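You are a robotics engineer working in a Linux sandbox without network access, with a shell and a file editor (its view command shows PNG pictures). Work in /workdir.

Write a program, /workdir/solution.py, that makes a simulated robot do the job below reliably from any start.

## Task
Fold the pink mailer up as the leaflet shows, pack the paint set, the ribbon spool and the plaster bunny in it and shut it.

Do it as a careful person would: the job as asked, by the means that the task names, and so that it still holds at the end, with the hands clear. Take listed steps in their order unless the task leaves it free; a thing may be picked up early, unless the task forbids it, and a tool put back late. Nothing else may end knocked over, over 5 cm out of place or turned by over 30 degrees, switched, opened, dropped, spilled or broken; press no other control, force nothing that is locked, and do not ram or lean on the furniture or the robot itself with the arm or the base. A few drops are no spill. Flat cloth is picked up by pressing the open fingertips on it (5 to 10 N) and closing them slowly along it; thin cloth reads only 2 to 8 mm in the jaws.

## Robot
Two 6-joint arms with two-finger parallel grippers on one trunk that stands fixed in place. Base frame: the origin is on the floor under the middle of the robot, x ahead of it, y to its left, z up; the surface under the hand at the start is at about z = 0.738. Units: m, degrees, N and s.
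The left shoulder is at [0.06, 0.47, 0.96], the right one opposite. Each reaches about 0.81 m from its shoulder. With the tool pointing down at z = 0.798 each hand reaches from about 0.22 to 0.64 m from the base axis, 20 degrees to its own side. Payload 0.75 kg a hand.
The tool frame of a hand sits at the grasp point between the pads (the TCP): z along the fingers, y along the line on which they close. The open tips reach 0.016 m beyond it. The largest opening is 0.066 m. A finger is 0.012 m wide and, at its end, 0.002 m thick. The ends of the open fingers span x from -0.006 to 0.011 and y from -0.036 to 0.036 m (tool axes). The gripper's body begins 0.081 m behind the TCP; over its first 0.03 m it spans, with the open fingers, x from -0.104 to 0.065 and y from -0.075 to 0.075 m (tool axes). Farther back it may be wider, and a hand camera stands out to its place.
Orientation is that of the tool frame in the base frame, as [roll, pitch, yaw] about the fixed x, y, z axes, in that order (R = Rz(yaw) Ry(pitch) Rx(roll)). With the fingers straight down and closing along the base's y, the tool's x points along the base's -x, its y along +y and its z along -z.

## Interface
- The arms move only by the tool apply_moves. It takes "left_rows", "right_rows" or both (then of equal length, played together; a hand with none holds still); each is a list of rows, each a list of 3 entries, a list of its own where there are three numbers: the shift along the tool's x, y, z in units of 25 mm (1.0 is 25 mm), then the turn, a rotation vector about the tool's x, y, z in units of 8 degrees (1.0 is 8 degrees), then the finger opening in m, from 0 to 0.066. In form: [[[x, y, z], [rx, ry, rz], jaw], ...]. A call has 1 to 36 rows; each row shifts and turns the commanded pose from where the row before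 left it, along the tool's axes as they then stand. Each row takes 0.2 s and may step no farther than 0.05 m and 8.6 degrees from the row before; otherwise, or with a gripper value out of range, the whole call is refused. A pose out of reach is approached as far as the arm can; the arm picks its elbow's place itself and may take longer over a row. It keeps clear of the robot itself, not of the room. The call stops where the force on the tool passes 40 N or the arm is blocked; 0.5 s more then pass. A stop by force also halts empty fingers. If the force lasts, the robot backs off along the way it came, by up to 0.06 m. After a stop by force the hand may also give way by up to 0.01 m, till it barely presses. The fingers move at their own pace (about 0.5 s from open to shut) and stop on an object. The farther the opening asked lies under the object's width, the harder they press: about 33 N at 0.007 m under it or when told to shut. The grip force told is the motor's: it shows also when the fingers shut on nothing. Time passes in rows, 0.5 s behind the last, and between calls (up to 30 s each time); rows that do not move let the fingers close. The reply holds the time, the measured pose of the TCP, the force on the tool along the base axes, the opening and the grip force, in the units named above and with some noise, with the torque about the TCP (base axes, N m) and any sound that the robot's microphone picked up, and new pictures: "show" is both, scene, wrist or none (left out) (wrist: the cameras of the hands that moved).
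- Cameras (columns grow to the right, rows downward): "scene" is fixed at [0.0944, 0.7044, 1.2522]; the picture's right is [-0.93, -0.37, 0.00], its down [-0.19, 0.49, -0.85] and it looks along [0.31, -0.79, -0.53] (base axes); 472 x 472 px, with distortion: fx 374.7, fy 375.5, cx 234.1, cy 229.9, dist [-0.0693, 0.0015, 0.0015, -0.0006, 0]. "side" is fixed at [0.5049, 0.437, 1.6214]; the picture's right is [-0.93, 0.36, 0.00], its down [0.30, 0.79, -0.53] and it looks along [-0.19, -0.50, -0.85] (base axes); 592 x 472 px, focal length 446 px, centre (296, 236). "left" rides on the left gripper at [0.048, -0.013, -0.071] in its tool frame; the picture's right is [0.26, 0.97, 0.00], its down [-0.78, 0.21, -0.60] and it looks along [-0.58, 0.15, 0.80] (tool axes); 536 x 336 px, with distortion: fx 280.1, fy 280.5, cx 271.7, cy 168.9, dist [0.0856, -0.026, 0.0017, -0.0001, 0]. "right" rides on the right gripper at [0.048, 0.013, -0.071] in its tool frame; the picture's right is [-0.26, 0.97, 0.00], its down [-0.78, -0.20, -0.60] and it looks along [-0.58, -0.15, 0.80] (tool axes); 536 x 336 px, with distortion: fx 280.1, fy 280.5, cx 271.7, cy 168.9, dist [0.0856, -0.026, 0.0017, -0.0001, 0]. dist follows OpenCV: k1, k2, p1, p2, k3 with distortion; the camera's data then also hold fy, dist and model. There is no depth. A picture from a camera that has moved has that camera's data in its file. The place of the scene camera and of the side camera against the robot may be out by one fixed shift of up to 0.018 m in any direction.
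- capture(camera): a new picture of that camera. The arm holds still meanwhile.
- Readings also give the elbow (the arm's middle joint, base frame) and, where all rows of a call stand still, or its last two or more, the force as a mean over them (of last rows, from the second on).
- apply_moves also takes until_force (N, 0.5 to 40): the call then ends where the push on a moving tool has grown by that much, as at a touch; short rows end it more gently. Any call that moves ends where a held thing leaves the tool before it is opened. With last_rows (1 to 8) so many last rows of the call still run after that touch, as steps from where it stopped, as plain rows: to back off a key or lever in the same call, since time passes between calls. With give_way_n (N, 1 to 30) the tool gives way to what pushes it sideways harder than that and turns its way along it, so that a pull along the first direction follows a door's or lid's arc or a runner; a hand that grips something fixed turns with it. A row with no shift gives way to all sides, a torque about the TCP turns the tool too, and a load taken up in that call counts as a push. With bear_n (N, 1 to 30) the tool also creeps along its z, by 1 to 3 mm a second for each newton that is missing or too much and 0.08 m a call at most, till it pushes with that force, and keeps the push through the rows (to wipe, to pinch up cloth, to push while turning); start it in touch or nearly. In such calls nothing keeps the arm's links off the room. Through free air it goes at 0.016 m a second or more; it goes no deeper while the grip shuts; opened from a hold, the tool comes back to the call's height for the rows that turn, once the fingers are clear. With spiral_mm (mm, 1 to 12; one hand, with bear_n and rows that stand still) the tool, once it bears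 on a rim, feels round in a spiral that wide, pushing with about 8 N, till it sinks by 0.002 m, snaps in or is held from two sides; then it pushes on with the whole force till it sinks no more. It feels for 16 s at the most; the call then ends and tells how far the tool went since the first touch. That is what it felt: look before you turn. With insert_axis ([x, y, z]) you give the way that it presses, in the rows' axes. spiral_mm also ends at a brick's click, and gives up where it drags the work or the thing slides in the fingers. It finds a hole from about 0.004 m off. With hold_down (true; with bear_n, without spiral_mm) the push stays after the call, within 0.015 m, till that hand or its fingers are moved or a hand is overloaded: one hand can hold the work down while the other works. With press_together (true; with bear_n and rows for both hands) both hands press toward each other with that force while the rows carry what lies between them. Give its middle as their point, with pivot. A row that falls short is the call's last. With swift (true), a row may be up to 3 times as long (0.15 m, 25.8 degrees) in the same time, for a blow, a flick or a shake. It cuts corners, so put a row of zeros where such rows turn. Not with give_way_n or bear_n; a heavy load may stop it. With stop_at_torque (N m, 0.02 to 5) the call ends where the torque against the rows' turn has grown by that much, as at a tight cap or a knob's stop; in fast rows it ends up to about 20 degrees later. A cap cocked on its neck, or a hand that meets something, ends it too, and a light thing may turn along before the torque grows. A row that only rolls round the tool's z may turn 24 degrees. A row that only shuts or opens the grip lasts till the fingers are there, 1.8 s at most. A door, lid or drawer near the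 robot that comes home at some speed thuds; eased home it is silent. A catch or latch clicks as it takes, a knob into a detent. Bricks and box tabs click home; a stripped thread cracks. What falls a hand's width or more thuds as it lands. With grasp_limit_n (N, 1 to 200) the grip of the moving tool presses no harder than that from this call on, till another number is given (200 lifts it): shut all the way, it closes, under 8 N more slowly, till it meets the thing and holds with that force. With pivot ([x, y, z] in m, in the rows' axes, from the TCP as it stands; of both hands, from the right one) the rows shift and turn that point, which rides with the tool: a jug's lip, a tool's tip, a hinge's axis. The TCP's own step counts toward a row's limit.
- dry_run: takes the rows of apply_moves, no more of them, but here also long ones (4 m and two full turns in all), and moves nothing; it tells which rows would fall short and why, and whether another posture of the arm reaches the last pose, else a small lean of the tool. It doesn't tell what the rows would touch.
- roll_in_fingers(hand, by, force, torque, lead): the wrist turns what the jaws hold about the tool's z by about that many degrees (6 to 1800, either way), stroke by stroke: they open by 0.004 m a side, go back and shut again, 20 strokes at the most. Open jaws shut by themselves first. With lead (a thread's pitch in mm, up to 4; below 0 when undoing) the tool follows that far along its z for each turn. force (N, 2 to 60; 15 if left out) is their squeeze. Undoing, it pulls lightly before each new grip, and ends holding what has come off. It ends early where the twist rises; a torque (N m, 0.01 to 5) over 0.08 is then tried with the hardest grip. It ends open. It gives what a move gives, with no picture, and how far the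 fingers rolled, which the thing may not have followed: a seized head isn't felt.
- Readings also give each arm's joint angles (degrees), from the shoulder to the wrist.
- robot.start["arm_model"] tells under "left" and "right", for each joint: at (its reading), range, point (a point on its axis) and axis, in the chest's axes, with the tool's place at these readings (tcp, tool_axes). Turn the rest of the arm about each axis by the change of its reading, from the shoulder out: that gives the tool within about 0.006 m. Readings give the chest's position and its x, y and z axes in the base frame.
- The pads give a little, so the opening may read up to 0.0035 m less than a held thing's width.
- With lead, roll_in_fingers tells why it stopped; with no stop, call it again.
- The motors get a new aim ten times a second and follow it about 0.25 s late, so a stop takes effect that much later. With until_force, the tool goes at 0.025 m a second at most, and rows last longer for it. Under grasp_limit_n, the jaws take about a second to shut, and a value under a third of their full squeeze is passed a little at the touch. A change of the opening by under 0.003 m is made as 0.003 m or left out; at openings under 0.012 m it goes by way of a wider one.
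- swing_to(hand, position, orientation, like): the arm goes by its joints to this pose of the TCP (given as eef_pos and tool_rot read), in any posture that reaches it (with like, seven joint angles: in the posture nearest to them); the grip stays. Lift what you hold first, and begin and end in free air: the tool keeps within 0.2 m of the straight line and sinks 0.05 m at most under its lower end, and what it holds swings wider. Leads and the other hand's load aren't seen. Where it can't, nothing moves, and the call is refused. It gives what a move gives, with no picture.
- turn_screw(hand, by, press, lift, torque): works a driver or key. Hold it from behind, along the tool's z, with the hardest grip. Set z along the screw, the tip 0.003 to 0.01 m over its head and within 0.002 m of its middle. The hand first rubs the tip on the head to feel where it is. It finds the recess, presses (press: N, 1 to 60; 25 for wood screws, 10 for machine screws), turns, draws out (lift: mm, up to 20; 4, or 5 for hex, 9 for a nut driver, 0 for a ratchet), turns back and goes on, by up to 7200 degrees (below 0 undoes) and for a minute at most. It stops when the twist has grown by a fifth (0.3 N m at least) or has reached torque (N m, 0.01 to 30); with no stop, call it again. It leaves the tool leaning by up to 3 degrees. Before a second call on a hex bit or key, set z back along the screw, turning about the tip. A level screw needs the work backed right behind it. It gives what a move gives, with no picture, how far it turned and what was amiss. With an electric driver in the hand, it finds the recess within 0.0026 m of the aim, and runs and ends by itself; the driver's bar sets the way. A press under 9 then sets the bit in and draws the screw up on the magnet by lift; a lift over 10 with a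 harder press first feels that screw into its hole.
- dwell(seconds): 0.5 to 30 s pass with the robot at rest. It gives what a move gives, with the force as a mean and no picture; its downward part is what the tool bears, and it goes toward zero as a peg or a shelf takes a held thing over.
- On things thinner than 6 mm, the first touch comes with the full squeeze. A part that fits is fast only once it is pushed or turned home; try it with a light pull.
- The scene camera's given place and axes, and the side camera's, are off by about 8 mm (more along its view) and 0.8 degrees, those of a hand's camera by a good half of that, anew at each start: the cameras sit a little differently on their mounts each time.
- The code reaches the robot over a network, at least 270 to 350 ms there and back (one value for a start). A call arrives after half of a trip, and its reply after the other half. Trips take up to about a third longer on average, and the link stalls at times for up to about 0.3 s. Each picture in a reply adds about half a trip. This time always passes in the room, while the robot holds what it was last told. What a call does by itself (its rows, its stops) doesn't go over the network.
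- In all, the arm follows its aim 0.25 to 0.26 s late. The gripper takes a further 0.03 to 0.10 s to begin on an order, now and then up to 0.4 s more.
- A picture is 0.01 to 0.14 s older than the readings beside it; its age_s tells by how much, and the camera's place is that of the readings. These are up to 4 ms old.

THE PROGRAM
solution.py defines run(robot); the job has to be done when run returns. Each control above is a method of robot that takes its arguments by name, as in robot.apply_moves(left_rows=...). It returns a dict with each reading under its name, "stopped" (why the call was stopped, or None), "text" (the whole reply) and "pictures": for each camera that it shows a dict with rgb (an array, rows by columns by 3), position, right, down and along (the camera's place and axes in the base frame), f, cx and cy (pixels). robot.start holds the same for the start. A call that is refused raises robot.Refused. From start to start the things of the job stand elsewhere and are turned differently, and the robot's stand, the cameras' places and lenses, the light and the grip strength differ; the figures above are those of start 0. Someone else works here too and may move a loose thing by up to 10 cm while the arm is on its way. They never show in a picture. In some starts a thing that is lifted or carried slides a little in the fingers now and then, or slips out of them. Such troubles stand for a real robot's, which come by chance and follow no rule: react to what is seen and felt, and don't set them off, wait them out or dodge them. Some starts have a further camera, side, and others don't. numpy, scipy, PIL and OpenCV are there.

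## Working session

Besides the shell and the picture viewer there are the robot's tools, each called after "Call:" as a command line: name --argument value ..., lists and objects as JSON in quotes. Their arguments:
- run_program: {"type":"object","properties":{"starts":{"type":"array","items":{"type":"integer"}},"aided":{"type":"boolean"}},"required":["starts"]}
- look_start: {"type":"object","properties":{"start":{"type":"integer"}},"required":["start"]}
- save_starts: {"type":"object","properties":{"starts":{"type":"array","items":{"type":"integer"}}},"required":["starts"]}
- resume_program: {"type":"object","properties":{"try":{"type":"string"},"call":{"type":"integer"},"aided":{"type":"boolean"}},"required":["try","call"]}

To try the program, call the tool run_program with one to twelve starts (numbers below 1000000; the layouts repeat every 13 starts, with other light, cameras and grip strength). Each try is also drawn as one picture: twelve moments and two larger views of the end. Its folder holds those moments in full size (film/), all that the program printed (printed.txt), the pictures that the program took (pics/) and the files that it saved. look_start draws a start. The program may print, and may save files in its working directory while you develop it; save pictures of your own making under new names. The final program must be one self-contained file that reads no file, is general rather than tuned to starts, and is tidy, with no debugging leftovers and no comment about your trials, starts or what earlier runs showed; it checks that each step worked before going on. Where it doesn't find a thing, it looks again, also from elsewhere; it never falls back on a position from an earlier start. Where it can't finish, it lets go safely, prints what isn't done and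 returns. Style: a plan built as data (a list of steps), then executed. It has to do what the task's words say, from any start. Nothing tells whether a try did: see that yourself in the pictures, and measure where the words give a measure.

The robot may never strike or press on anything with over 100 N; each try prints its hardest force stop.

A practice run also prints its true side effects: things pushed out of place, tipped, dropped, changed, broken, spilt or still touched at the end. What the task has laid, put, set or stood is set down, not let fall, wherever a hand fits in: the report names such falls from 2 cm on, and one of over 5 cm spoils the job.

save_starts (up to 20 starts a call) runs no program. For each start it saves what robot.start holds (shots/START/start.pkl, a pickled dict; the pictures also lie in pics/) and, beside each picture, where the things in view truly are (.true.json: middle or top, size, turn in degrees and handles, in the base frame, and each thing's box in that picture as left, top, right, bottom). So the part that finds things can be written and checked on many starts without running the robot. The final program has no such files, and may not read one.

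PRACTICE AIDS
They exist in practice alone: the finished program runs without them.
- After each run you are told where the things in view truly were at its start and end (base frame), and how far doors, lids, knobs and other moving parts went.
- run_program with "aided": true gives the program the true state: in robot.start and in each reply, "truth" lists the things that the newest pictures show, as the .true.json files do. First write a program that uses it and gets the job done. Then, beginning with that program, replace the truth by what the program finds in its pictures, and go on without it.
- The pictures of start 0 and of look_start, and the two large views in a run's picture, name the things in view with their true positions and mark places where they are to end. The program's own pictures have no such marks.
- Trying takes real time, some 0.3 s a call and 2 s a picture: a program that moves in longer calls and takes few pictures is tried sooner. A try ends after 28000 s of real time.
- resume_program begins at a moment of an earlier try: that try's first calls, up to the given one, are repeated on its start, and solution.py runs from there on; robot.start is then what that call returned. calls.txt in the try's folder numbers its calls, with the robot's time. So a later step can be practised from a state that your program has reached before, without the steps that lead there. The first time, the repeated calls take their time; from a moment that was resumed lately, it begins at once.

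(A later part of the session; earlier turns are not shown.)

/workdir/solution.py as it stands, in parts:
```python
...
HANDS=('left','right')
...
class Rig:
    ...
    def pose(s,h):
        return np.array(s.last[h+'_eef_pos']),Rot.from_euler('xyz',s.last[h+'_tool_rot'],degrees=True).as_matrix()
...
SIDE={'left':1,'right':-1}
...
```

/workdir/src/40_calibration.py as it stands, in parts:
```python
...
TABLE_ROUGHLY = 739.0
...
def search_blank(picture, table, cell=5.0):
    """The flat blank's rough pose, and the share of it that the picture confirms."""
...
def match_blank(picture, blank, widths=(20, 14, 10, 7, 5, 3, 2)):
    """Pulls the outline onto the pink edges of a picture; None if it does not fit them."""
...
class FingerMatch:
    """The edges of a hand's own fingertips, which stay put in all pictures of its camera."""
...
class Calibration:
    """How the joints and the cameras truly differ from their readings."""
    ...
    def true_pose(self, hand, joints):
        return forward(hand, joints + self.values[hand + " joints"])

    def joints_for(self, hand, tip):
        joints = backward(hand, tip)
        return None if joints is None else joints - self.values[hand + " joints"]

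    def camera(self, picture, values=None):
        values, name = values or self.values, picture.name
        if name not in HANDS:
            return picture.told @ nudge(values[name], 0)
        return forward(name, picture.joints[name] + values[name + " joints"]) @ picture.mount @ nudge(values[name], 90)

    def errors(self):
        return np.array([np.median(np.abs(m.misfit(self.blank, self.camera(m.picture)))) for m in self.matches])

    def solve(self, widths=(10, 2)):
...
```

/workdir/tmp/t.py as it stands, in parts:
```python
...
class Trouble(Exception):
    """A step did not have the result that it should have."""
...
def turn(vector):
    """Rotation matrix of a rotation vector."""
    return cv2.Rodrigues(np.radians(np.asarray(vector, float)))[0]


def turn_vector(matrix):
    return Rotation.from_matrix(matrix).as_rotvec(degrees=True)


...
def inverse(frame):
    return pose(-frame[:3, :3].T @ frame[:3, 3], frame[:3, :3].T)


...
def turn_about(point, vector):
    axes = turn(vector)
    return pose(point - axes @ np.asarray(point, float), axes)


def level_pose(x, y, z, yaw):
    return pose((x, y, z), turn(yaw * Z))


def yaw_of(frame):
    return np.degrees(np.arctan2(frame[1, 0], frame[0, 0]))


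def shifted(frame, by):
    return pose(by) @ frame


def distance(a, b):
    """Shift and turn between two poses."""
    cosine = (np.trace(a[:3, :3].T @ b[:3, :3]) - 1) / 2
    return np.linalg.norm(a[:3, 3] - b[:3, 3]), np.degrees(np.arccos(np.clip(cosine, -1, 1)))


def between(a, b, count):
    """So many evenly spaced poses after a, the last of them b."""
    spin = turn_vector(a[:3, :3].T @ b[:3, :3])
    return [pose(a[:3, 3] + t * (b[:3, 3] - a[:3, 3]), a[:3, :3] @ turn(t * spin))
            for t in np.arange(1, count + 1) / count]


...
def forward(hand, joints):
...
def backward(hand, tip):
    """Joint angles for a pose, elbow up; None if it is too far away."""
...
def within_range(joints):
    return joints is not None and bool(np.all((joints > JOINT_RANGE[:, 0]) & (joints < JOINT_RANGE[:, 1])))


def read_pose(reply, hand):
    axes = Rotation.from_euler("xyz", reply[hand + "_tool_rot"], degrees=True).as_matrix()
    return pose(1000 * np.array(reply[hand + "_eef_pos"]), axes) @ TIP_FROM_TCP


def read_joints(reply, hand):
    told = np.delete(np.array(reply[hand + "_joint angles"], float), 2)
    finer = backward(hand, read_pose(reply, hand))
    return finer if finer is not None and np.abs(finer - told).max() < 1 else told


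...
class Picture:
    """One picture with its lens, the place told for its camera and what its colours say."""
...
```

View /workdir/tmp/a.png

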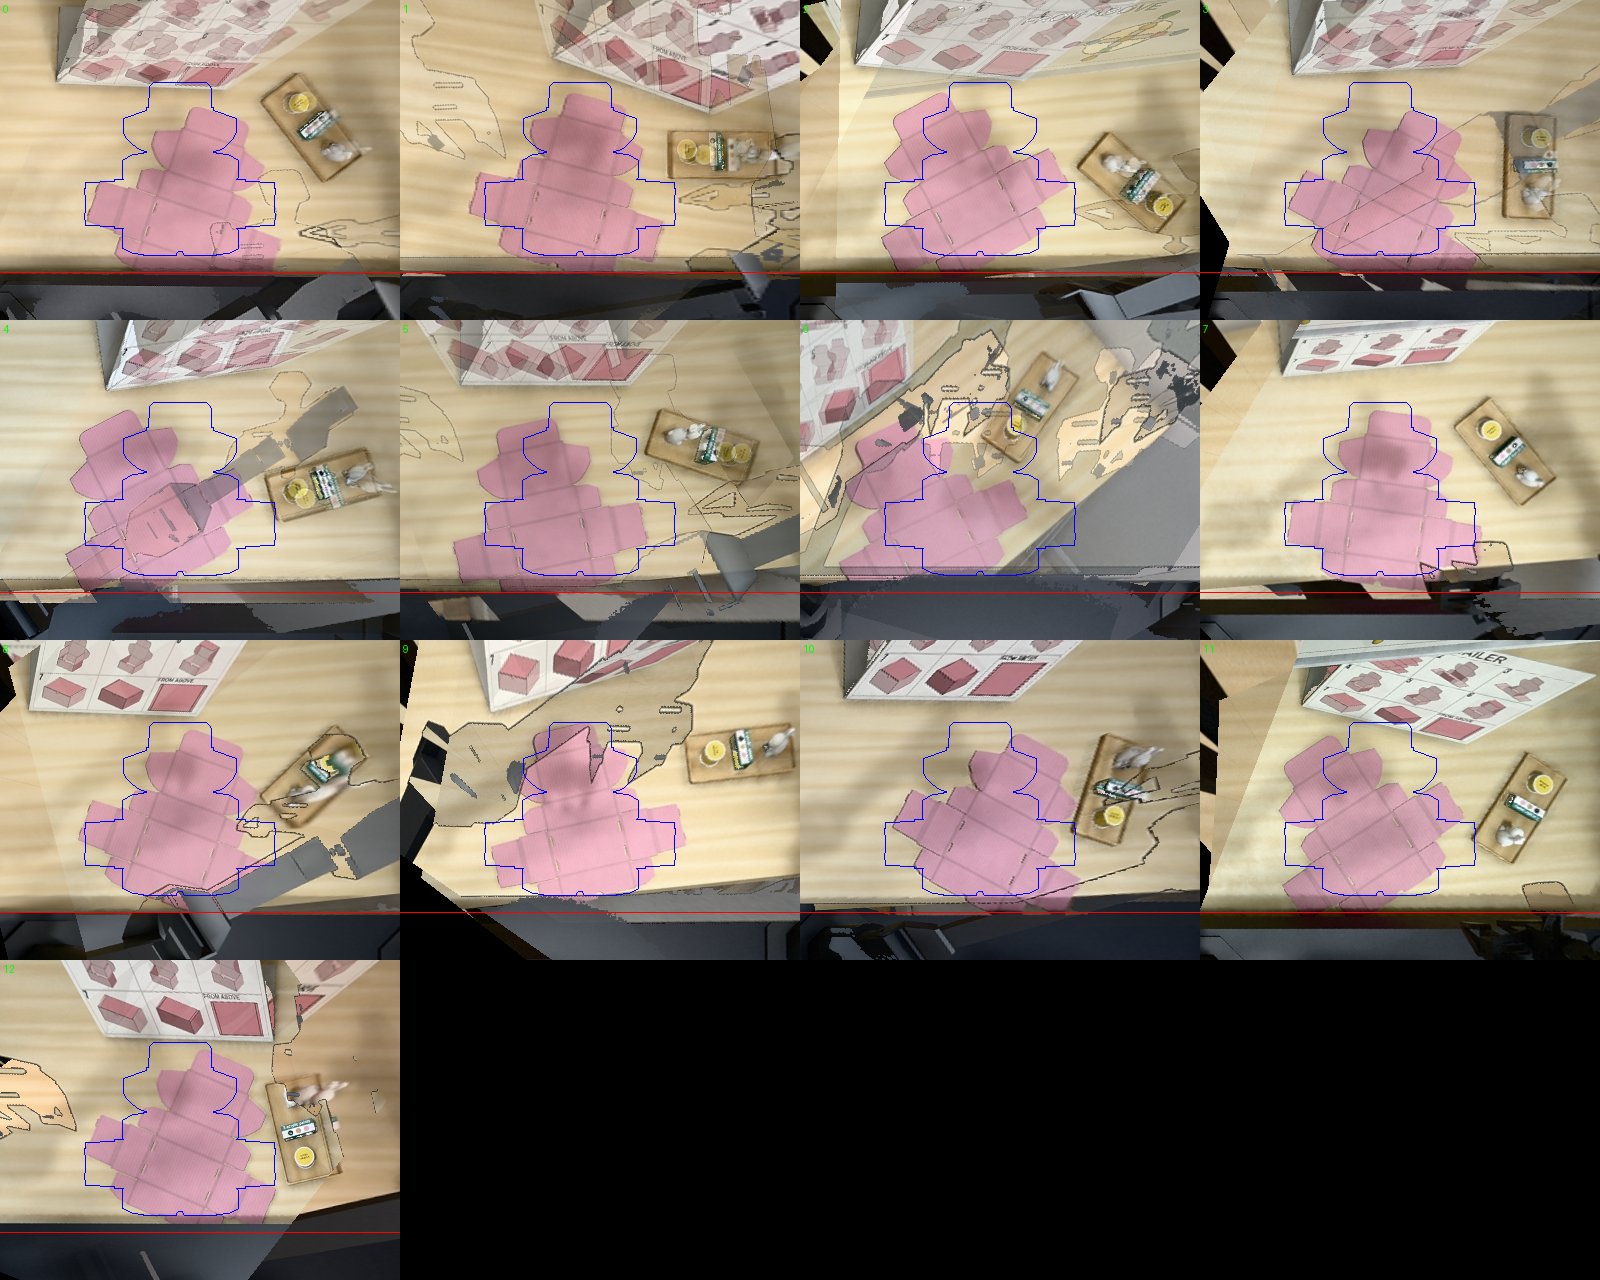

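```bash
cd /workdir; cat > src/30_mailer.py <<'E'

# ---------------------------------------------------------------- the mailer

CARD = 3.0


@dataclass
class Panel:
    """A panel's outline in the flat blank and the crease that joins it to its parent."""
    parent: str
    crease: tuple
    axis: tuple
    corners: np.ndarray


def make_panels():
    def panel(parent, crease, axis, corners, flip=(1, 1)):
        flat = np.array(corners, float) * flip
        if flip[0] * flip[1] < 0:
            flat = flat[::-1]
        return Panel(parent, np.array([*crease, CARD / 2]), axis, np.c_[flat, np.full(len(flat), CARD / 2)])

    ear = [(62, 90), (125.5, 90), (124, 120), (110, 145), (66, 145), (62, 141)]
    wing = [(130.7, 81.5), (234.8, 81.5), (214, 142.3), (178.5, 142.3), (165, 134.2), (150.2, 122),
            (140.2, 110), (133.7, 97)]
    panels = {
        "floor": panel(None, (0, 0), Z, [(-59, -93.3), (59, -93.3), (59, 93.3), (-59, 93.3)]),
        "front wall": panel("floor", (-59, 0), Y, [(-127.5, -90), (-59, -90), (-59, 90), (-127.5, 90)]),
        "back wall": panel("floor", (59, 0), -Y, [(59, -90), (128, -90), (128, 90), (59, 90)]),
        "lid": panel("back wall", (128, 0), -Y, [(128, -81.5), (242.4, -81.5), (242.4, 81.5), (128, 81.5)]),
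        "tuck flap": panel("lid", (242.4, 0), -Y, [(242.4, -78.2), (288, -77.5), (299, -71.7), (304.5, -60),
                                                  (304.5, 60), (299, 71.7), (288, 77.5), (242.4, 78.2)])}
    for hand, side in SIDE.items():
        axis, flip = side * X, (1, side)
        panels[hand + " front ear"] = panel("front wall", (0, side * 90), axis, ear, (-1, side))
        panels[hand + " back ear"] = panel("back wall", (0, side * 90), axis, ear, flip)
        panels[hand + " lid wing"] = panel("lid", (0, side * 81.5), axis, wing, flip)
        panels[hand + " outer wall"] = panel("floor", (0, side * 93.3), axis,
                                             [(-60.3, 93.3), (60.3, 93.3), (60.3, 162.3), (-60.3, 162.3)], flip)
        panels[hand + " wall top"] = panel(hand + " outer wall", (0, side * 162.3), axis,
                                           [(-55.5, 162.3), (55.5, 162.3), (55.3, 169), (-55.3, 169)], flip)
        panels[hand + " inner wall"] = panel(hand + " wall top", (0, side * 169), axis,
                                             [(-55.3, 169), (55.3, 169), (53, 237.2), (-53, 237.2)], flip)
    return panels


PANELS = make_panels()


def panel_frames(folds):
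    """For each panel, what takes it from the flat blank to its place at these fold angles."""
    frames = {}
    for name, panel in PANELS.items():
        frames[name] = frames.get(panel.parent, np.eye(4)) @ turn_about(panel.crease, folds.get(name, 0) * panel.axis)
    return frames

E
sed -i '/^CARD = 3.0/d' src/40_calibration.py
cat > src/50_motion.py <<'E'

# ---------------------------------------------------------------- moving the arms

OPEN = 66.0
ROW_TIME, MOST_ROWS = 0.2, 36


def hand_pose(place, heading=0.0, lean=0.0, twist=0.0):
    """Fingers that lean from straight down so as to point toward the heading.

    The twist is the bearing of the hand's camera from the fingers before they lean.
    """
    down = turn(twist * Z) @ np.diag([1.0, -1, -1])
    return pose(place, turn(lean * np.array([sin(heading), -cos(heading), 0])) @ down)


def mirrored(hand, frame):
    """A pose of the left hand as it is, or its mirror image for the right hand."""
    flip = np.diag([1, SIDE[hand], 1, 1])
    return flip @ frame @ flip


class Arm:
    """One arm's commands. Each joint is led by as much as its friction holds it back."""

    def __init__(self, hand, reading):
        self.hand = hand
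        self.command = read_pose(reading, hand)
        self.aim = read_joints(reading, hand)
        self.jaw = OPEN
        self.exact = False
        self.sense = np.zeros(6)
        self.lead = np.array([[-0.3, -1.8, -1.0, -0.3, -0.15, -0.35], [0.3, -0.5, 0.1, 0.35, 0.3, 0.5]])

    def led(self):
        rising = (1 + self.sense) / 2
        return forward(self.hand, self.aim + (1 - rising) * self.lead[0] + rising * self.lead[1])

    def commands_to(self, joints):
        self.sense = np.clip(self.sense + (joints - self.aim) / 0.04, -1, 1)
        self.aim = joints
        return self.led()

    def row(self, command):
        step = TIP_FROM_TCP @ inverse(self.command) @ command @ inverse(TIP_FROM_TCP)
        self.command = command
        return [(step[:3, 3] / 25).tolist(), (turn_vector(step[:3, :3]) / 8).tolist(), self.jaw / 1000]

    def learn(self, joints):
        """Adjusts the leads by how far the joints came to rest from their aim, in free air."""
        short = np.clip(self.aim - joints, -0.6, 0.6)
        self.lead[0] += 0.7 * short * (self.sense == -1)
        self.lead[1] += 0.7 * short * (self.sense == 1)


class Rig:
    """The robot, moved by true poses of its fingertips."""

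    def __init__(self, robot):
        self.robot, self.reading = robot, robot.start
        self.calibration = Calibration()
        self.arms = {hand: Arm(hand, robot.start) for hand in HANDS}
        self.fixed_cameras = [name for name in ("scene", "side") if name in robot.start["pictures"]]
        self.heard = ""

    def tip(self, hand):
        return self.calibration.true_pose(hand, read_joints(self.reading, hand))

    def aim(self, hand):
        return self.calibration.true_pose(hand, self.arms[hand].aim)

    def gap(self, hand):
        return 1000 * self.reading[hand + "_finger_gap"]

    def reaches(self, hand, tip):
        return within_range(self.calibration.joints_for(hand, tip))

    def look(self, name):
        picture = Picture(name, self.robot.capture(camera=name)["pictures"][name], self.reading)
        picture.camera = self.calibration.camera(picture)
        return picture

    def anchor(self, hand):
        """Makes the robot's own command known exactly; the hand must be in free air."""
        arm = self.arms[hand]
        tcp = arm.command @ inverse(TIP_FROM_TCP)
        self.reading = self.robot.swing_to(
            hand=hand, position=(tcp[:3, 3] / 1000).tolist(), like=self.reading[hand + "_joint angles"],
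            orientation=Rotation.from_matrix(tcp[:3, :3]).as_euler("xyz", degrees=True).tolist())
        arm.exact = True

    def send(self, commands, rest=0, **options):
        """Plays equally long lists of commands for one hand or both."""
        rows = {hand: [] for hand in commands}
        for stage in zip(*commands.values()):
            count = 1
            for hand, command in zip(commands, stage):
                shift, spin = distance(self.arms[hand].command, command)
                count = max(count, int(np.ceil(max(shift / 45, spin / 8.4))))
            for hand, command in zip(commands, stage):
                arm = self.arms[hand]
                rows[hand] += [arm.row(part) for part in between(arm.command, command, count)]
        for hand in commands:
            rows[hand] += [self.arms[hand].row(self.arms[hand].command) for _ in range(rest)]
        total = len(next(iter(rows.values())))
        for part in np.array_split(np.arange(total), int(np.ceil(total / MOST_ROWS))):
            chunk = {hand + "_rows": rows[hand][part[0]:part[-1] + 1] for hand in rows}
            self.reading = self.robot.apply_moves(**chunk, **options)
            self.heard += self.reading["text"]
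            if self.reading["stopped"] or "out of reach" in self.reading["text"]:
                for hand in commands:
                    arm = self.arms[hand]
                    arm.aim, arm.sense, arm.exact = read_joints(self.reading, hand), np.zeros(6), False
                    arm.command = arm.led()
                raise Trouble(self.reading["stopped"] or "an arm fell short of its aim")

    def move(self, paths, speed=120.0, jaw=None, rest=0, **options):
        """Takes the hands through their lists of poses, in step with each other."""
        commands = {hand: [] for hand in paths}
        joints = {hand: [] for hand in paths}
        last = {hand: self.aim(hand) for hand in paths}
        for stage in zip(*paths.values()):
            count = 1
            for hand, goal in zip(paths, stage):
                shift, spin = distance(last[hand], goal)
                count = max(count, int(np.ceil(max(shift / (speed * ROW_TIME), spin / 7))))
            for hand, goal in zip(paths, stage):
                joints[hand] += [self.calibration.joints_for(hand, tip) for tip in between(last[hand], goal, count)]
                last[hand] = goal
        for hand in paths:
            if not all(within_range(angles) for angles in joints[hand]):
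                raise Trouble(f"the {hand} arm cannot follow its path")
        for hand in paths:
            commands[hand] = [self.arms[hand].commands_to(angles) for angles in joints[hand]]
            if jaw is not None:
                self.arms[hand].jaw = jaw
        self.send(commands, rest, **options)

    def settle(self, hands, tolerance=1.5, tries=3):
        """Brings hands that are in free air onto their aims."""
        for attempt in range(tries + 1):
            commands = {}
            for hand in hands:
                arm, joints = self.arms[hand], read_joints(self.reading, hand)
                arm.learn(joints)
                if distance(self.tip(hand), self.aim(hand))[0] > tolerance and attempt < tries:
                    off = np.abs(arm.aim - joints) > 0.12
                    arm.sense[off] = np.sign(arm.aim - joints)[off]
                    commands[hand] = [arm.led()]
            if not commands:
                return
            self.send(commands, rest=1)
            hands = list(commands)

E
cat > dev/devkit.py <<'E'

# ================= dev only
import pickle, os, traceback
np.set_printoptions(precision=1,suppress=True,linewidth=220)
class Spy:
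    """logs calls"""
    def __init__(s,robot,n=0):
        s.r=robot; s.start=robot.start; s.Refused=robot.Refused; s.n=n; s.log=[]; s.T={}; s.seen={}; s.note(robot.start); s.rig=None
    def note(s,rep):
        for t in rep.get('truth',[]): k=t['name'].replace('pink mailer ',''); s.T[k]=t; s.seen[k]=s.n
    def __getattr__(s,name):
        f=getattr(s.r,name)
        def call(**kw):
            rep=f(**kw); s.n+=1; s.note(rep)
            s.log.append(dict(n=s.n,call=name,rep={k:v for k,v in rep.items() if k!='pictures'},arms={h:(a.aim.copy(),a.sense.copy(),a.command.copy()) for h,a in s.rig.arms.items()}))
            for l in rep['text'].split('\n'):
                if not l.startswith(('t:','left_','right_','chest','taken','truth')) and 'joints allow' not in l: print('   !',s.n,l[:260])
            return rep
        return call
    def box(s):
        m=s.T['pink mailer']; return level_pose(*(1000*np.array(m['centre'])-[0,0,1.5]),m['yaw']+90)
    def folds(s,fresh=False): return {k:t['now'] for k,t in s.T.items() if 'now' in t and (not fresh or s.seen[k]==s.n)}
    def say(s):
        if 'pink mailer' not in s.T: return ''
        m=s.T['pink mailer']
        return f"box {[round(1000*c) for c in m['centre']]} {m['yaw']+90:.0f} t{m['tilt']} "+' '.join(''.join(w[0] for w in k.split()).upper()+f'={a:.0f}' for k,a in sorted(s.folds(True).items()) if abs(a)>0.9)
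def dump_state(rig,name,**extra):
    pickle.dump(dict(n=rig.robot.n,values=rig.calibration.values,arms={h:dict(a.__dict__) for h,a in rig.arms.items()},cams=rig.fixed_cameras,T=rig.robot.T,reading={k:v for k,v in rig.reading.items() if k!='pictures'},**extra),open(f'state_{name}.pkl','wb'))
    print('== state',name,'at call',rig.robot.n)
def make_rig(robot,state=None):
    if state: robot.start.update({k:v for k,v in state['reading'].items() if k not in robot.start})
    spy=Spy(robot,state['n'] if state else 0); rig=Rig(spy); spy.rig=rig
    if state:
        rig.calibration.values=state['values']; rig.fixed_cameras=state['cams']
        for h,a in rig.arms.items(): a.__dict__.update(state['arms'][h])
        for k,t in state['T'].items():
            if k not in spy.T and 'truth' in robot.start: spy.T[k]=t; spy.seen[k]=0
    return rig
E
cat > dev/exp1.py <<'E'
VIEWS=[((0,200,230),-90,0,90),((70,110,150),0,10,130),((0,130,130),-130,25,60),((10,60,130),-60,15,180),((100,160,140),-150,20,20),((-10,170,120),-10,25,150),((40,190,150),150,12,80)]
def calibrate(rig):
    C=rig.calibration
    home={h:[mirrored(h,hand_pose((330,300,980),0,0,120))] for h in HANDS}
    rig.move(home,speed=200)
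    for h in HANDS: rig.anchor(h)
    P=[rig.look(n) for n in rig.fixed_cameras]
    found=[search_blank(p,TABLE_ROUGHLY) for p in P]
    B=max(found,key=lambda f:f[0])[1]; C.values['blank']=np.r_[B[:3,3],yaw_of(B)]
    for p,f in zip(P,found): C.matches.append(match_blank(p,f[1],(7,5,3,2)))
    for h in HANDS:
        ps=[]
        for v in VIEWS:
            T=shifted(mirrored(h,hand_pose(*v)),(320,0,739))
            if not rig.reaches(h,T): print('skip',h,v); continue
            rig.move({h:[T]},speed=150,rest=1); e=(rig.tip(h)-rig.aim(h))[:3,3]; rig.settle([h],tries=0)
            p=rig.look(h); ps.append(p); M=match_blank(p,C.blank if len(ps)>1 else search_blank(p,TABLE_ROUGHLY)[1]); print(h,v,e,M and len(M.points))
            if M: C.matches.append(M); C.solve()
        C.fingers[h]=FingerMatch(ps); C.values[h]=C.fingers[h].six; C.solve()
        rig.move({h:home[h]},speed=200)
    print(C.errors(),C.values)
def run(robot):
    rig=make_rig(robot); spy=rig.robot
    try:
        calibrate(rig); dump_state(rig,'cal')
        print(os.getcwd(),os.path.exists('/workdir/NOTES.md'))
        B=rig.calibration.blank
        def go(h,*a,settle=False,**k):
            T=B@hand_pose(*a); rig.move({h:[T]},**k); e0=(inverse(B)@rig.tip(h))[:3,3]; n=spy.n
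            if settle: rig.settle([h])
            print(spy.n,h,a[0],e0,(inverse(B)@rig.tip(h))[:3,3] if spy.n>n else '',rig.reading[h+'_contact_force'],spy.say())
        o=(90,10,-90)
        go('right',(0,-50,40),*o,jaw=50,settle=True); go('right',(0,-50,10),*o,settle=True,speed=50); go('right',(0,-50,-7),*o,speed=30)
        o=(-110,25,180)
        go('left',(0,252,40),*o,jaw=0,settle=True); go('left',(0,252,8),*o,settle=True,speed=50); go('left',(0,252,-2),*o,speed=30)
        for v in (244,239,236,233): go('left',(0,v,-1),*o,speed=30)
        for v,w in ((232,3),(231,8),(228,14),(222,20),(205,20),(180,15),(150,15)): go('left',(0,v,w),*o,speed=30)
        rig.look('scene')
        for a in (30,45,60,30,10): go('left',(0,93+60*cos(a),60*sin(a)),*o,speed=50)
        go('left',(0,260,10),*o,speed=50); spy.dwell(seconds=20); print(spy.say())
    except Exception: traceback.print_exc(file=__import__('sys').stdout)
    pickle.dump(spy.log,open('log.pkl','wb')); print('\n'*3000)
E
cat src/[1-5]* dev/devkit.py dev/exp1.py > solution.py; python3 - <<'E'
from solution import *
for v in VIEWS: print(backward('left',shifted(hand_pose(*v),(320,0,739))))
B=level_pose(335,-19,741,13)
for p in ((0,252,0),(0,150,15),(0,120,60)): print(backward('left',B@hand_pose(p,-110,25,180)))
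print(backward('right',B@hand_pose((0,-50,0),90,10,-90)))
E
```

```text
[ 46.4   4.9  98.5  -0.   76.7 -43.6]
[50.9 25.9 84.  -8.6 64.   4.3]
[ 40.6  20.5 100.5  28.6  61.9 -93.7]
[55.9 22.4 94.7  1.4 47.9 55.1]
[  33.    34.    74.    17.9   81.8 -131.1]
[ 60.4   7.7 122.5 -32.1  37.7  54. ]
[ 42.   24.   87.5   2.5  80.2 -58.6]
[ 33.3  22.1 136.5  67.6  24.2 -17.1]
[ 44.6  27.2 118.7  48.7  26.5  14.9]
[ 47.   23.6 112.2  36.5  33.   31. ]
[ 51.4  41.   89.1  11.3  44.2 -59.3]
```

Call:
run_program --starts '[9]' --aided true

```text
start 9: the program ran to its end; ended at 102 s after 49 calls; force stops 1, the hardest at 40 N; side effects: kit box is still touched; picture: runs/004_start9/film.png
truly, at the start (base frame, m): pink mailer middle [0.335, -0.019, 0.742], turned -77.0 degrees; paint set middle [0.558, -0.388, 0.757], turned -171.0 degrees; pink mailer inside top [0.339, -0.018, 0.744], turned -77.0 degrees; ribbon spool middle [0.55, -0.318, 0.756], turned -174.0 degrees; plaster bunny middle [0.566, -0.468, 0.776], turned -84.0 degrees; pink mailer back wall middle [0.426, 0.001, 0.742], turned to -0.0 degrees (shut 90.0, open 0.0); pink mailer left outer wall middle [0.307, 0.106, 0.742], turned to -0.0 degrees (shut 90.0, open 0.0); pink mailer left back ear middle [0.4, 0.114, 0.742], turned to 0.0 degrees (shut 90.0, open 0.0); pink mailer front wall middle [0.244, -0.04, 0.742], turned to 0.0 degrees (shut 90.0, open 0.0); pink mailer left wall top middle [0.299, 0.143, 0.742], turned to 0.0 degrees (shut 90.0, open 0.0); pink mailer left front ear middle [0.22, 0.074, 0.742], turned to -0.0 degrees (shut 90.0, open 0.0); pink mailer right outer wall middle [0.363, -0.144, 0.742], turned to -0.0 degrees (shut 90.0, open 0.0); pink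 mailer right back ear middle [0.45, -0.113, 0.742], turned to 0.0 degrees (shut 90.0, open 0.0); pink mailer lid middle [0.516, 0.021, 0.742], turned to -0.0 degrees (shut 90.0, open 0.0); pink mailer left inner wall middle [0.291, 0.179, 0.742], turned to 0.0 degrees (shut 90.0, open 0.0); pink mailer right front ear middle [0.27, -0.153, 0.742], turned to -0.0 degrees (shut 90.0, open 0.0)
truly, at the end (base frame, m): pink mailer middle [0.337, -0.017, 0.742], turned -77.0 degrees; paint set middle [0.558, -0.388, 0.757], turned -171.0 degrees; pink mailer inside top [0.341, -0.016, 0.744], turned -77.0 degrees; ribbon spool middle [0.55, -0.318, 0.756], turned -174.0 degrees; plaster bunny middle [0.566, -0.468, 0.776], turned -84.0 degrees; pink mailer left inner wall middle [0.293, 0.181, 0.743], turned to -0.0 degrees (shut 90.0, open 0.0); pink mailer right outer wall middle [0.364, -0.142, 0.743], turned to 0.0 degrees (shut 90.0, open 0.0); pink mailer left wall top middle [0.301, 0.145, 0.743], turned to -0.0 degrees (shut 90.0, open 0.0); pink mailer front wall middle [0.246, -0.037, 0.743], turned to 0.0 degrees (shut 90.0, open 0.0); pink mailer back wall middle [0.428, 0.003, 0.742], turned to -0.0 degrees (shut 90.0, open 0.0); pink mailer right front ear middle [0.272, -0.151, 0.743], turned to 0.0 degrees (shut 90.0, open 0.0); pink mailer right back ear middle [0.452, -0.111, 0.743], turned to 0.0 degrees (shut 90.0, open 0.0); pink mailer right wall top middle [0.373, -0.179, 0.743], turned to -0.0 degrees (shut 90.0, open 0.0); pink mailer left outer wall middle [0.309, 0.108, 0.743], turned to 0.0 degrees (shut 90.0, open 0.0); pink mailer right inner wall middle [0.381, -0.215, 0.743], turned to -0.0 degrees (shut 90.0, open 0.0); pink mailer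 left back ear middle [0.401, 0.116, 0.743], turned to 0.0 degrees (shut 90.0, open 0.0)
truly, parts that move: pink mailer back wall turns from 90 (shut) to 0 (open) degrees: -0 at the start, -0 to -0 on the way, -0 at the end; pink mailer left outer wall turns from 90 (shut) to 0 (open) degrees: -0 at the start, -0 to -0 on the way, 0 at the end; pink mailer left back ear turns from 90 (shut) to 0 (open) degrees: 0 at the start, 0 to 0 on the way, 0 at the end; pink mailer front wall turns from 90 (shut) to 0 (open) degrees: 0 at the start, 0 to 0 on the way, 0 at the end; pink mailer left wall top turns from 90 (shut) to 0 (open) degrees: 0 at the start, 0 to 0 on the way, -0 at the end; pink mailer left front ear turns from 90 (shut) to 0 (open) degrees: -0 at the start, -0 to -0 on the way, 0 at the end; pink mailer right outer wall turns from 90 (shut) to 0 (open) degrees: -0 at the start, -0 to -0 on the way, 0 at the end; pink mailer right back ear turns from 90 (shut) to 0 (open) degrees: 0 at the start, 0 to 0 on the way, 0 at the end
```

```bash
cd /workdir; cat > out <<'E'
#!/bin/bash
d=$(ls -dt /workdir/runs/*/ | head -1); echo $d; grep -v '^$' $d/printed.txt | cut -c1-${1:-240}
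E
chmod +x out; ./out 600
```

```text
/workdir/runs/004_start9/
left ((0, 200, 230), -90, 0, 90) [-2.5 -0.   1.8] 409
left ((70, 110, 150), 0, 10, 130) [ 1.4 -0.4 -0.8] 193
left ((0, 130, 130), -130, 25, 60) [0.8 0.  1. ] 172
left ((10, 60, 130), -60, 15, 180) [ 0.1  1.  -0.3] 224
left ((100, 160, 140), -150, 20, 20) [ 1.8  0.1 -1.1] 158
left ((-10, 170, 120), -10, 25, 150) [-0.7  0.7  1.4] 197
left ((40, 190, 150), 150, 12, 80) [ 0.5  1.7 -0.9] 249
right ((0, 200, 230), -90, 0, 90) [-2.7  0.2  1.8] 341
right ((70, 110, 150), 0, 10, 130) [ 0.7  1.1 -1.8] 194
right ((0, 130, 130), -130, 25, 60) [-0.   0.1  0.8] 151
right ((10, 60, 130), -60, 15, 180) [ 0.6 -1.1  0.2] 182
right ((100, 160, 140), -150, 20, 20) [ 1.4  0.2 -0.5] 134
right ((-10, 170, 120), -10, 25, 150) [ 0.2 -1.   0.9] 202
right ((40, 190, 150), 150, 12, 80) [-0.4  0.4 -0.5] 278
[0.2 0.2 0.3 0.4 0.2 0.3 0.3 0.3 0.3 0.3 0.2 0.2 0.3 0.2 0.2 0.3] {'blank': array([334.6, -21.4, 741.2,  12.2]), 'scene': array([ -6. ,  -8.6, -13.9,   0.1,   0.3,  -0.4]), 'side': array([-12.5,  -3.1,   5. ,  -0.3,   0.5,  -0.2]), 'left': array([-4.3, -0.6, -9.1,  0.2, -0.7,  0.2]), 'right': array([ 5. ,  0.7, -3.6, -0. ,  0. ,  0.1]), 'left joints': array([-0.2, -0.2,  0.2,  1.1, -0.4, -1.7]), 'right joints': array([-1.1, -0.1,  0.2,  1.6,  1.2, -0.9])}
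== state cal at call 35
/workdir/runs/004_start9 True
37 right (0, -50, 40) [ -1.  -50.8  38.8] [  0.5 -50.2  39.3] [-4.2, -7.5, 3.1] box [335, -19, 742] 13 t0 
41 right (0, -50, 10) [ -1.  -51.9   9. ] [ -1.1 -49.1   9.8] [6.2, 8.7, -4.8] box [335, -19, 742] 13 t0 
42 right (0, -50, -7) [  1.3 -49.3   3.7]  [-7.3, -7.9, 14.4] box [336, -18, 742] 13 t0 
44 left (0, 252, 40) [  0.5 250.7  42. ] [  0.2 250.9  40.3] [0.1, -1.7, 4.4] box [336, -17, 742] 13 t0 
46 left (0, 252, 8) [  2.1 251.3   8.7] [  0.7 251.4   8. ] [2.3, 0.1, 3.7] box [337, -17, 742] 13 t0 
47 left (0, 252, -2) [ -1.4 251.9   1. ]  [-8.3, 10.9, 20.6] box [337, -17, 742] 13 t0 
48 left (0, 244, -1) [ -1.3 251.7   1. ]  [-14.3, 19.2, 22.3] box [337, -17, 742] 13 t0 
   ! 49 stops so far: 1, the hardest at 40 N
   ! 49 stopped in row 1 (left hand): the force on the tool passed its limit at 40 N (the readings are from after the stop); the commanded pose is now the measured one
Traceback (most recent call last):
  File "solution.py", line 698, in run
    for v in (244,239,236,233): go('left',(0,v,-1),*o,speed=30)
                                ~~^^^^^^^^^^^^^^^^^^^^^^^^^^^^^
  File "solution.py", line 691, in go
    T=B@hand_pose(*a); rig.move({h:[T]},**k); e0=(inverse(B)@rig.tip(h))[:3,3]; n=spy.n
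                       ~~~~~~~~^^^^^^^^^^^^^
  File "solution.py", line 607, in move
    self.send(commands, rest, **options)
    ~~~~~~~~~^^^^^^^^^^^^^^^^^^^^^^^^^^^
  File "solution.py", line 585, in send
    raise Trouble(self.reading["stopped"] or "an arm fell short of its aim")
<run_path>.Trouble: stopped in row 1 (left hand): the force on the tool passed its limit at 40 N (the readings are from after the stop); the commanded pose is now the measured one
```

```bash
cd /workdir
cat > dev/exphead.py <<'E'
def run(robot):
    global rig,spy,B
    st=pickle.load(open('/workdir/runs/'+STATE,'rb')); rig=make_rig(robot,st); spy=rig.robot; B=st.get('B',rig.calibration.blank)
    try: body()
    except Exception: print(traceback.format_exc()[-700:])
    pickle.dump(spy.log,open('log.pkl','wb')); print('\n'*3000)
def at(h): return (inverse(B)@rig.tip(h))[:3,3]
def go(h,*a,settle=False,**k):
    T=B@hand_pose(*a); rig.move({h:[T]},**k); e0=at(h); n=spy.n
    if settle: rig.settle([h])
    print(spy.n,h[0],np.array(a[0]),e0,at(h) if spy.n>n else '',np.round(rig.reading[h+'_contact_force']).astype(int),spy.say())
E
cat > dev/exp.py <<'E'
STATE='004_start9/state_cal.pkl'
def body():
    o=(90,10,-90)
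    go('right',(0,-50,40),*o,jaw=50,settle=True); go('right',(0,-50,-5),*o,speed=30)
    o=(-110,25,160)
    go('left',(0,255,40),*o,jaw=0,settle=True); go('left',(0,255,8),*o,settle=True,speed=50); go('left',(0,255,-2),*o,speed=30)
    z=at('left')[2]+1.2
    for v in (255,250,245,240,236,233): go('left',(0,v,z),*o,speed=30)
    for v,w in ((232,5),(231,9),(228,14),(222,20),(205,20),(180,15),(150,15)): go('left',(0,v,w),*o,speed=30)
    rig.look('scene')
    for a in (30,45,60,30,10): go('left',(0,93+60*cos(a),60*sin(a)),*o,speed=50)
    go('left',(0,260,10),*o,speed=50); spy.dwell(seconds=20); print(spy.say())
E
cat > mk <<'E'
#!/bin/bash
cd /workdir; cat src/[1-5]* dev/devkit.py dev/exphead.py dev/exp.py > solution.py; python3 -c "import solution"
E
chmod +x mk; ./mk
```

```text
(no output)
```

Call:
resume_program --try "004_start9" --call 35 --aided true

```text
start 9: the program ran to its end; ended at 140 s after 27 calls; force stops 0; side effects: kit box is still touched; picture: runs/005_start9/film.png
truly, at the start (base frame, m): pink mailer middle [0.335, -0.019, 0.742], turned -77.0 degrees; paint set middle [0.558, -0.388, 0.757], turned -171.0 degrees; pink mailer inside top [0.339, -0.018, 0.744], turned -77.0 degrees; ribbon spool middle [0.55, -0.318, 0.756], turned -174.0 degrees; plaster bunny middle [0.566, -0.468, 0.776], turned -84.0 degrees; pink mailer back wall middle [0.426, 0.001, 0.742], turned to -0.0 degrees (shut 90.0, open 0.0); pink mailer left outer wall middle [0.307, 0.106, 0.742], turned to -0.0 degrees (shut 90.0, open 0.0); pink mailer left back ear middle [0.4, 0.114, 0.742], turned to 0.0 degrees (shut 90.0, open 0.0); pink mailer front wall middle [0.244, -0.04, 0.742], turned to 0.0 degrees (shut 90.0, open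 0.0); pink mailer left wall top middle [0.299, 0.143, 0.742], turned to 0.0 degrees (shut 90.0, open 0.0); pink mailer left front ear middle [0.22, 0.074, 0.742], turned to -0.0 degrees (shut 90.0, open 0.0); pink mailer right outer wall middle [0.363, -0.144, 0.742], turned to -0.0 degrees (shut 90.0, open 0.0); pink mailer right back ear middle [0.45, -0.113, 0.742], turned to 0.0 degrees (shut 90.0, open 0.0); pink mailer lid middle [0.516, 0.021, 0.742], turned to -0.0 degrees (shut 90.0, open 0.0); pink mailer left inner wall middle [0.291, 0.179, 0.742], turned to 0.0 degrees (shut 90.0, open 0.0); pink mailer right front ear middle [0.27, -0.153, 0.742], turned to -0.0 degrees (shut 90.0, open 0.0)
truly, at the end (base frame, m): pink mailer middle [0.361, -0.084, 0.742], turned -79.0 degrees; paint set middle [0.558, -0.388, 0.757], turned -171.0 degrees; pink mailer inside top [0.365, -0.083, 0.744], turned -79.0 degrees; ribbon spool middle [0.55, -0.318, 0.756], turned -174.0 degrees; plaster bunny middle [0.566, -0.468, 0.776], turned -84.0 degrees; pink mailer back wall middle [0.453, -0.066, 0.742], turned to -0.0 degrees (shut 90.0, open 0.0); pink mailer front wall middle [0.269, -0.102, 0.743], turned to 0.0 degrees (shut 90.0, open 0.0); pink mailer left outer wall middle [0.336, 0.042, 0.743], turned to 0.5 degrees (shut 90.0, open 0.0); pink mailer left inner wall middle [0.321, 0.115, 0.743], turned to -0.3 degrees (shut 90.0, open 0.0); pink mailer right outer wall middle [0.385, -0.21, 0.743], turned to 0.1 degrees (shut 90.0, open 0.0); pink mailer left back ear middle [0.428, 0.048, 0.743], turned to 0.1 degrees (shut 90.0, open 0.0); pink mailer left front ear middle [0.248, 0.012, 0.743], turned to 0.1 degrees (shut 90.0, open 0.0); pink mailer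 right back ear middle [0.474, -0.18, 0.743], turned to 0.1 degrees (shut 90.0, open 0.0); pink mailer right front ear middle [0.293, -0.216, 0.743], turned to 0.1 degrees (shut 90.0, open 0.0); pink mailer left wall top middle [0.328, 0.079, 0.743], turned to -0.1 degrees (shut 90.0, open 0.0); pink mailer right wall top middle [0.393, -0.247, 0.743], turned to -0.1 degrees (shut 90.0, open 0.0)
truly, parts that move: pink mailer back wall turns from 90 (shut) to 0 (open) degrees: -0 at the start, -0 to -0 on the way, -0 at the end; pink mailer left outer wall turns from 90 (shut) to 0 (open) degrees: -0 at the start, -0 to 1.6 on the way, 0.5 at the end; pink mailer left back ear turns from 90 (shut) to 0 (open) degrees: 0 at the start, 0 to 0.1 on the way, 0.1 at the end; pink mailer front wall turns from 90 (shut) to 0 (open) degrees: 0 at the start, 0 to 0 on the way, 0 at the end; pink mailer left wall top turns from 90 (shut) to 0 (open) degrees: 0 at the start, -0.1 to 7.9 on the way, -0.1 at the end; pink mailer left front ear turns from 90 (shut) to 0 (open) degrees: -0 at the start, -0 to 0.1 on the way, 0.1 at the end; pink mailer right outer wall turns from 90 (shut) to 0 (open) degrees: -0 at the start, -0 to 0.1 on the way, 0.1 at the end; pink mailer right back ear turns from 90 (shut) to 0 (open) degrees: 0 at the start, 0 to 0.1 on the way, 0.1 at the end
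```

```bash
cd /workdir; ./out
```

```text
/workdir/runs/005_start9/
36 r [  0 -50  40] [ -0.4 -50.6  39.1]  [-6 -7  2] box [335, -19, 742] 13 t0 
37 r [  0 -50  -5] [  0.  -49.8   3.6]  [ -6 -11  18] box [336, -18, 742] 12 t0 
39 l [  0 255  40] [  1.  254.3  42.5] [  0.  254.3  40.3] [2 0 3] box [336, -18, 742] 12 t0 
40 l [  0 255   8] [  0.5 253.9   8.5]  [-4  3  4] box [336, -18, 742] 12 t0 
41 l [  0 255  -2] [  1.1 253.4   0.2]  [-4  8 15] box [336, -18, 742] 12 t0 
42 l [  0.  255.    1.4] [  2.2 253.    4.4]  [ 4 -3 -7] box [336, -18, 742] 12 t0 
43 l [  0.  250.    1.4] [  1.  251.6   1.4]  [-4  3  3] box [336, -18, 742] 12 t0 
44 l [  0.  245.    1.4] [ -0.  246.6   0.7]  [-5  4  3] box [336, -18, 742] 12 t0 
45 l [  0.  240.    1.4] [  0.8 241.4   0.6]  [-4  4  3] box [336, -18, 742] 12 t0 
46 l [  0.  236.    1.4] [  1.1 240.9   0.3]  [-8 11 10] box [336, -18, 742] 12 t0 
47 l [  0.  233.    1.4] [  1.1 240.8   0.3]  [-10  14  13] box [336, -18, 742] 12 t0 
48 l [  0 232   5] [  1.9 240.    2.8]  [ 0  7 -5] box [337, -18, 742] 12 t0 LOW=1
49 l [  0 231   9] [  3.  239.5   6.3]  [ 0  9 -6] box [337, -18, 742] 12 t0 LOW=2 LWT=1
50 l [  0 228  14] [  2.9 239.   11.1]  [-3 10 -6] box [337, -18, 742] 12 t0 LIW=3 LOW=2 LWT=3
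51 l [  0 222  20] [  4.9 235.7  15.8]  [-3 14 -4] box [339, -20, 742] 12 t0 LIW=7 LWT=6
52 l [  0 205  20] [  9.4 225.1  13. ]  [-7 22  6] box [344, -29, 742] 12 t0 LIW=6 LWT=4
53 l [  0 180  15] [ 11.4 203.    5.2]  [-6 25  6] box [353, -51, 742] 12 t0 LIW=3 LWT=1
54 l [  0 150  15] [ 13.8 175.1   3.3]  [-7 23  4] box [359, -78, 742] 12 t0 LIW=2
56 l [  0. 145.  30.] [ 14.  167.7  20.9]  [-3 20 -4] box [360, -82, 742] 11 t0 LIW=9 LWT=8
57 l [  0.  135.4  42.4] [ -1.7 135.2  42.7]  [-1  0 -7] box [361, -84, 742] 11 t0 
58 l [  0. 123.  52.] [  1.6 124.4  51.8]  [-1  2 -4] box [361, -84, 742] 11 t0 
59 l [  0. 145.  30.] [ -0.9 145.2  28.9]  [ 1 -2  4] box [361, -84, 742] 11 t0 
60 l [  0.  152.1  10.4] [ -0.7 151.7   9.3]  [ 1 -1  4] box [361, -84, 742] 11 t0 
61 l [  0 260  10] [  2.3 258.1  12.7]  [ 5 -5 -6] box [361, -84, 742] 11 t0 
box [361, -84, 742] 11 t0 
```

```bash
cd /workdir; cat > dev/exp.py <<'E'
STATE='004_start9/state_cal.pkl'
def body():
    o=(90,10,-90)
    go('right',(0,-50,40),*o,jaw=50,settle=True); go('right',(0,-50,-3),*o,speed=30)
    o=(-90,30,180); u=85
    go('left',(u,160,40),*o,jaw=0,settle=True); go('left',(u,160,8),*o,settle=True,speed=50)
    for v,z in ((154,2),(149,1.8),(144,1.8)): go('left',(u,v,z),*o,speed=30)
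    for a in (8,20,40,60): go('left',(u,90+53*cos(a),1.5+53*sin(a)),*o,speed=40)
    go('left',(u,135,75),*o); go('left',(u,170,40),*o); spy.dwell(seconds=10); print(spy.say())
    go('left',(u,150,6),*o)
    for a in (20,50,90): go('left',(u,94+40*cos(a),1.5+40*sin(a)),*o,speed=40)
    go('left',(u,150,40),*o); spy.dwell(seconds=10); print(spy.say())
    for a in (90,120): go('left',(u,94+40*cos(a),1.5+40*sin(a)),*o,speed=60)
    go('left',(u,150,40),*o); spy.dwell(seconds=10); print(spy.say())
    for a in (120,): go('left',(u,94+40*cos(a),1.5+40*sin(a)),*o,speed=60)
    spy.dwell(seconds=10)
    go('left',(u,150,40),*o); spy.dwell(seconds=10); print(spy.say())
    for a in (120,150): go('left',(u,92+40*cos(a),3+40*sin(a)),*o,speed=60)
    go('left',(u,90,40),*o); go('left',(u,150,40),*o); spy.dwell(seconds=30); print(spy.say()); spy.dwell(seconds=30); print(spy.say())
    # side wall
    u=0
    go('left',(u,255,40),*o,jaw=0,settle=True); go('left',(u,255,8),*o,settle=True,speed=50)
    for v,z in ((248,2),(242,1.8),(236.5,1.8)): go('left',(u,v,z),*o,speed=30)
    for a in (8,20,40,60,80): go('left',(u,165.5+70*cos(a),1.5+70*sin(a)),*o,speed=40)
    go('left',(u,200,100),*o); go('left',(u,260,60),*o);go('left',(u,250,8),*o)
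    for v,z in ((200,8),(180,8),(170,8),(160,10),(150,20),(130,35),(110,45),(97,50),(75,45),(160,40)): go('left',(u,v,z),*o,speed=40)
E
./mk
```

```text
(no output)
```

Call:
resume_program --try "004_start9" --call 35 --aided true

```text
start 9: the program ran to its end; ended at 282 s after 62 calls; force stops 0; side effects: kit box is still touched; picture: runs/006_start9/film.png
truly, at the start (base frame, m): pink mailer middle [0.335, -0.019, 0.742], turned -77.0 degrees; paint set middle [0.558, -0.388, 0.757], turned -171.0 degrees; pink mailer inside top [0.339, -0.018, 0.744], turned -77.0 degrees; ribbon spool middle [0.55, -0.318, 0.756], turned -174.0 degrees; plaster bunny middle [0.566, -0.468, 0.776], turned -84.0 degrees; pink mailer back wall middle [0.426, 0.001, 0.742], turned to -0.0 degrees (shut 90.0, open 0.0); pink mailer left outer wall middle [0.307, 0.106, 0.742], turned to -0.0 degrees (shut 90.0, open 0.0); pink mailer left back ear middle [0.4, 0.114, 0.742], turned to 0.0 degrees (shut 90.0, open 0.0); pink mailer front wall middle [0.244, -0.04, 0.742], turned to 0.0 degrees (shut 90.0, open 0.0); pink mailer left wall top middle [0.299, 0.143, 0.742], turned to 0.0 degrees (shut 90.0, open 0.0); pink mailer left front ear middle [0.22, 0.074, 0.742], turned to -0.0 degrees (shut 90.0, open 0.0); pink mailer right outer wall middle [0.363, -0.144, 0.742], turned to -0.0 degrees (shut 90.0, open 0.0); pink mailer right back ear middle [0.45, -0.113, 0.742], turned to 0.0 degrees (shut 90.0, open 0.0); pink mailer lid middle [0.516, 0.021, 0.742], turned to -0.0 degrees (shut 90.0, open 0.0); pink mailer left inner wall middle [0.291, 0.179, 0.742], turned to 0.0 degrees (shut 90.0, open 0.0); pink mailer right front ear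 middle [0.27, -0.153, 0.742], turned to -0.0 degrees (shut 90.0, open 0.0)
truly, at the end (base frame, m): pink mailer middle [0.336, -0.017, 0.742], turned -77.0 degrees; paint set middle [0.558, -0.388, 0.757], turned -171.0 degrees; pink mailer inside top [0.34, -0.016, 0.744], turned -77.0 degrees; ribbon spool middle [0.55, -0.318, 0.756], turned -174.0 degrees; plaster bunny middle [0.566, -0.468, 0.776], turned -84.0 degrees; pink mailer left wall top middle [0.3, 0.145, 0.742], turned to -0.0 degrees (shut 90.0, open 0.0); pink mailer left inner wall middle [0.292, 0.181, 0.742], turned to 0.0 degrees (shut 90.0, open 0.0); pink mailer left outer wall middle [0.309, 0.108, 0.742], turned to -0.0 degrees (shut 90.0, open 0.0); pink mailer right outer wall middle [0.364, -0.142, 0.742], turned to 0.0 degrees (shut 90.0, open 0.0); pink mailer front wall middle [0.245, -0.037, 0.742], turned to 0.0 degrees (shut 90.0, open 0.0); pink mailer back wall middle [0.428, 0.004, 0.742], turned to -0.0 degrees (shut 90.0, open 0.0); pink mailer right front ear middle [0.272, -0.15, 0.742], turned to 0.0 degrees (shut 90.0, open 0.0); pink mailer right back ear middle [0.451, -0.11, 0.742], turned to 0.0 degrees (shut 90.0, open 0.0); pink mailer left back ear middle [0.401, 0.117, 0.743], turned to 1.1 degrees (shut 90.0, open 0.0); pink mailer right wall top middle [0.372, -0.179, 0.742], turned to -0.0 degrees (shut 90.0, open 0.0); pink mailer left front ear middle [0.221, 0.077, 0.743], turned to -0.0 degrees (shut 90.0, open 0.0)
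truly, parts that move: pink mailer back wall turns from 90 (shut) to 0 (open) degrees: -0 at the start, -0 to -0 on the way, -0 at the end; pink mailer left outer wall turns from 90 (shut) to 0 (open) degrees: -0 at the start, -0 to -0 on the way, -0 at the end; pink mailer left back ear turns from 90 (shut) to 0 (open) degrees: 0 at the start, 0 to 1.2 on the way, 1.1 at the end; pink mailer front wall turns from 90 (shut) to 0 (open) degrees: 0 at the start, 0 to 0 on the way, 0 at the end; pink mailer left wall top turns from 90 (shut) to 0 (open) degrees: 0 at the start, 0 to 0 on the way, -0 at the end; pink mailer left front ear turns from 90 (shut) to 0 (open) degrees: -0 at the start, -0 to -0 on the way, -0 at the end; pink mailer right outer wall turns from 90 (shut) to 0 (open) degrees: -0 at the start, -0 to -0 on the way, 0 at the end; pink mailer right back ear turns from 90 (shut) to 0 (open) degrees: 0 at the start, 0 to 0 on the way, 0 at the end
```

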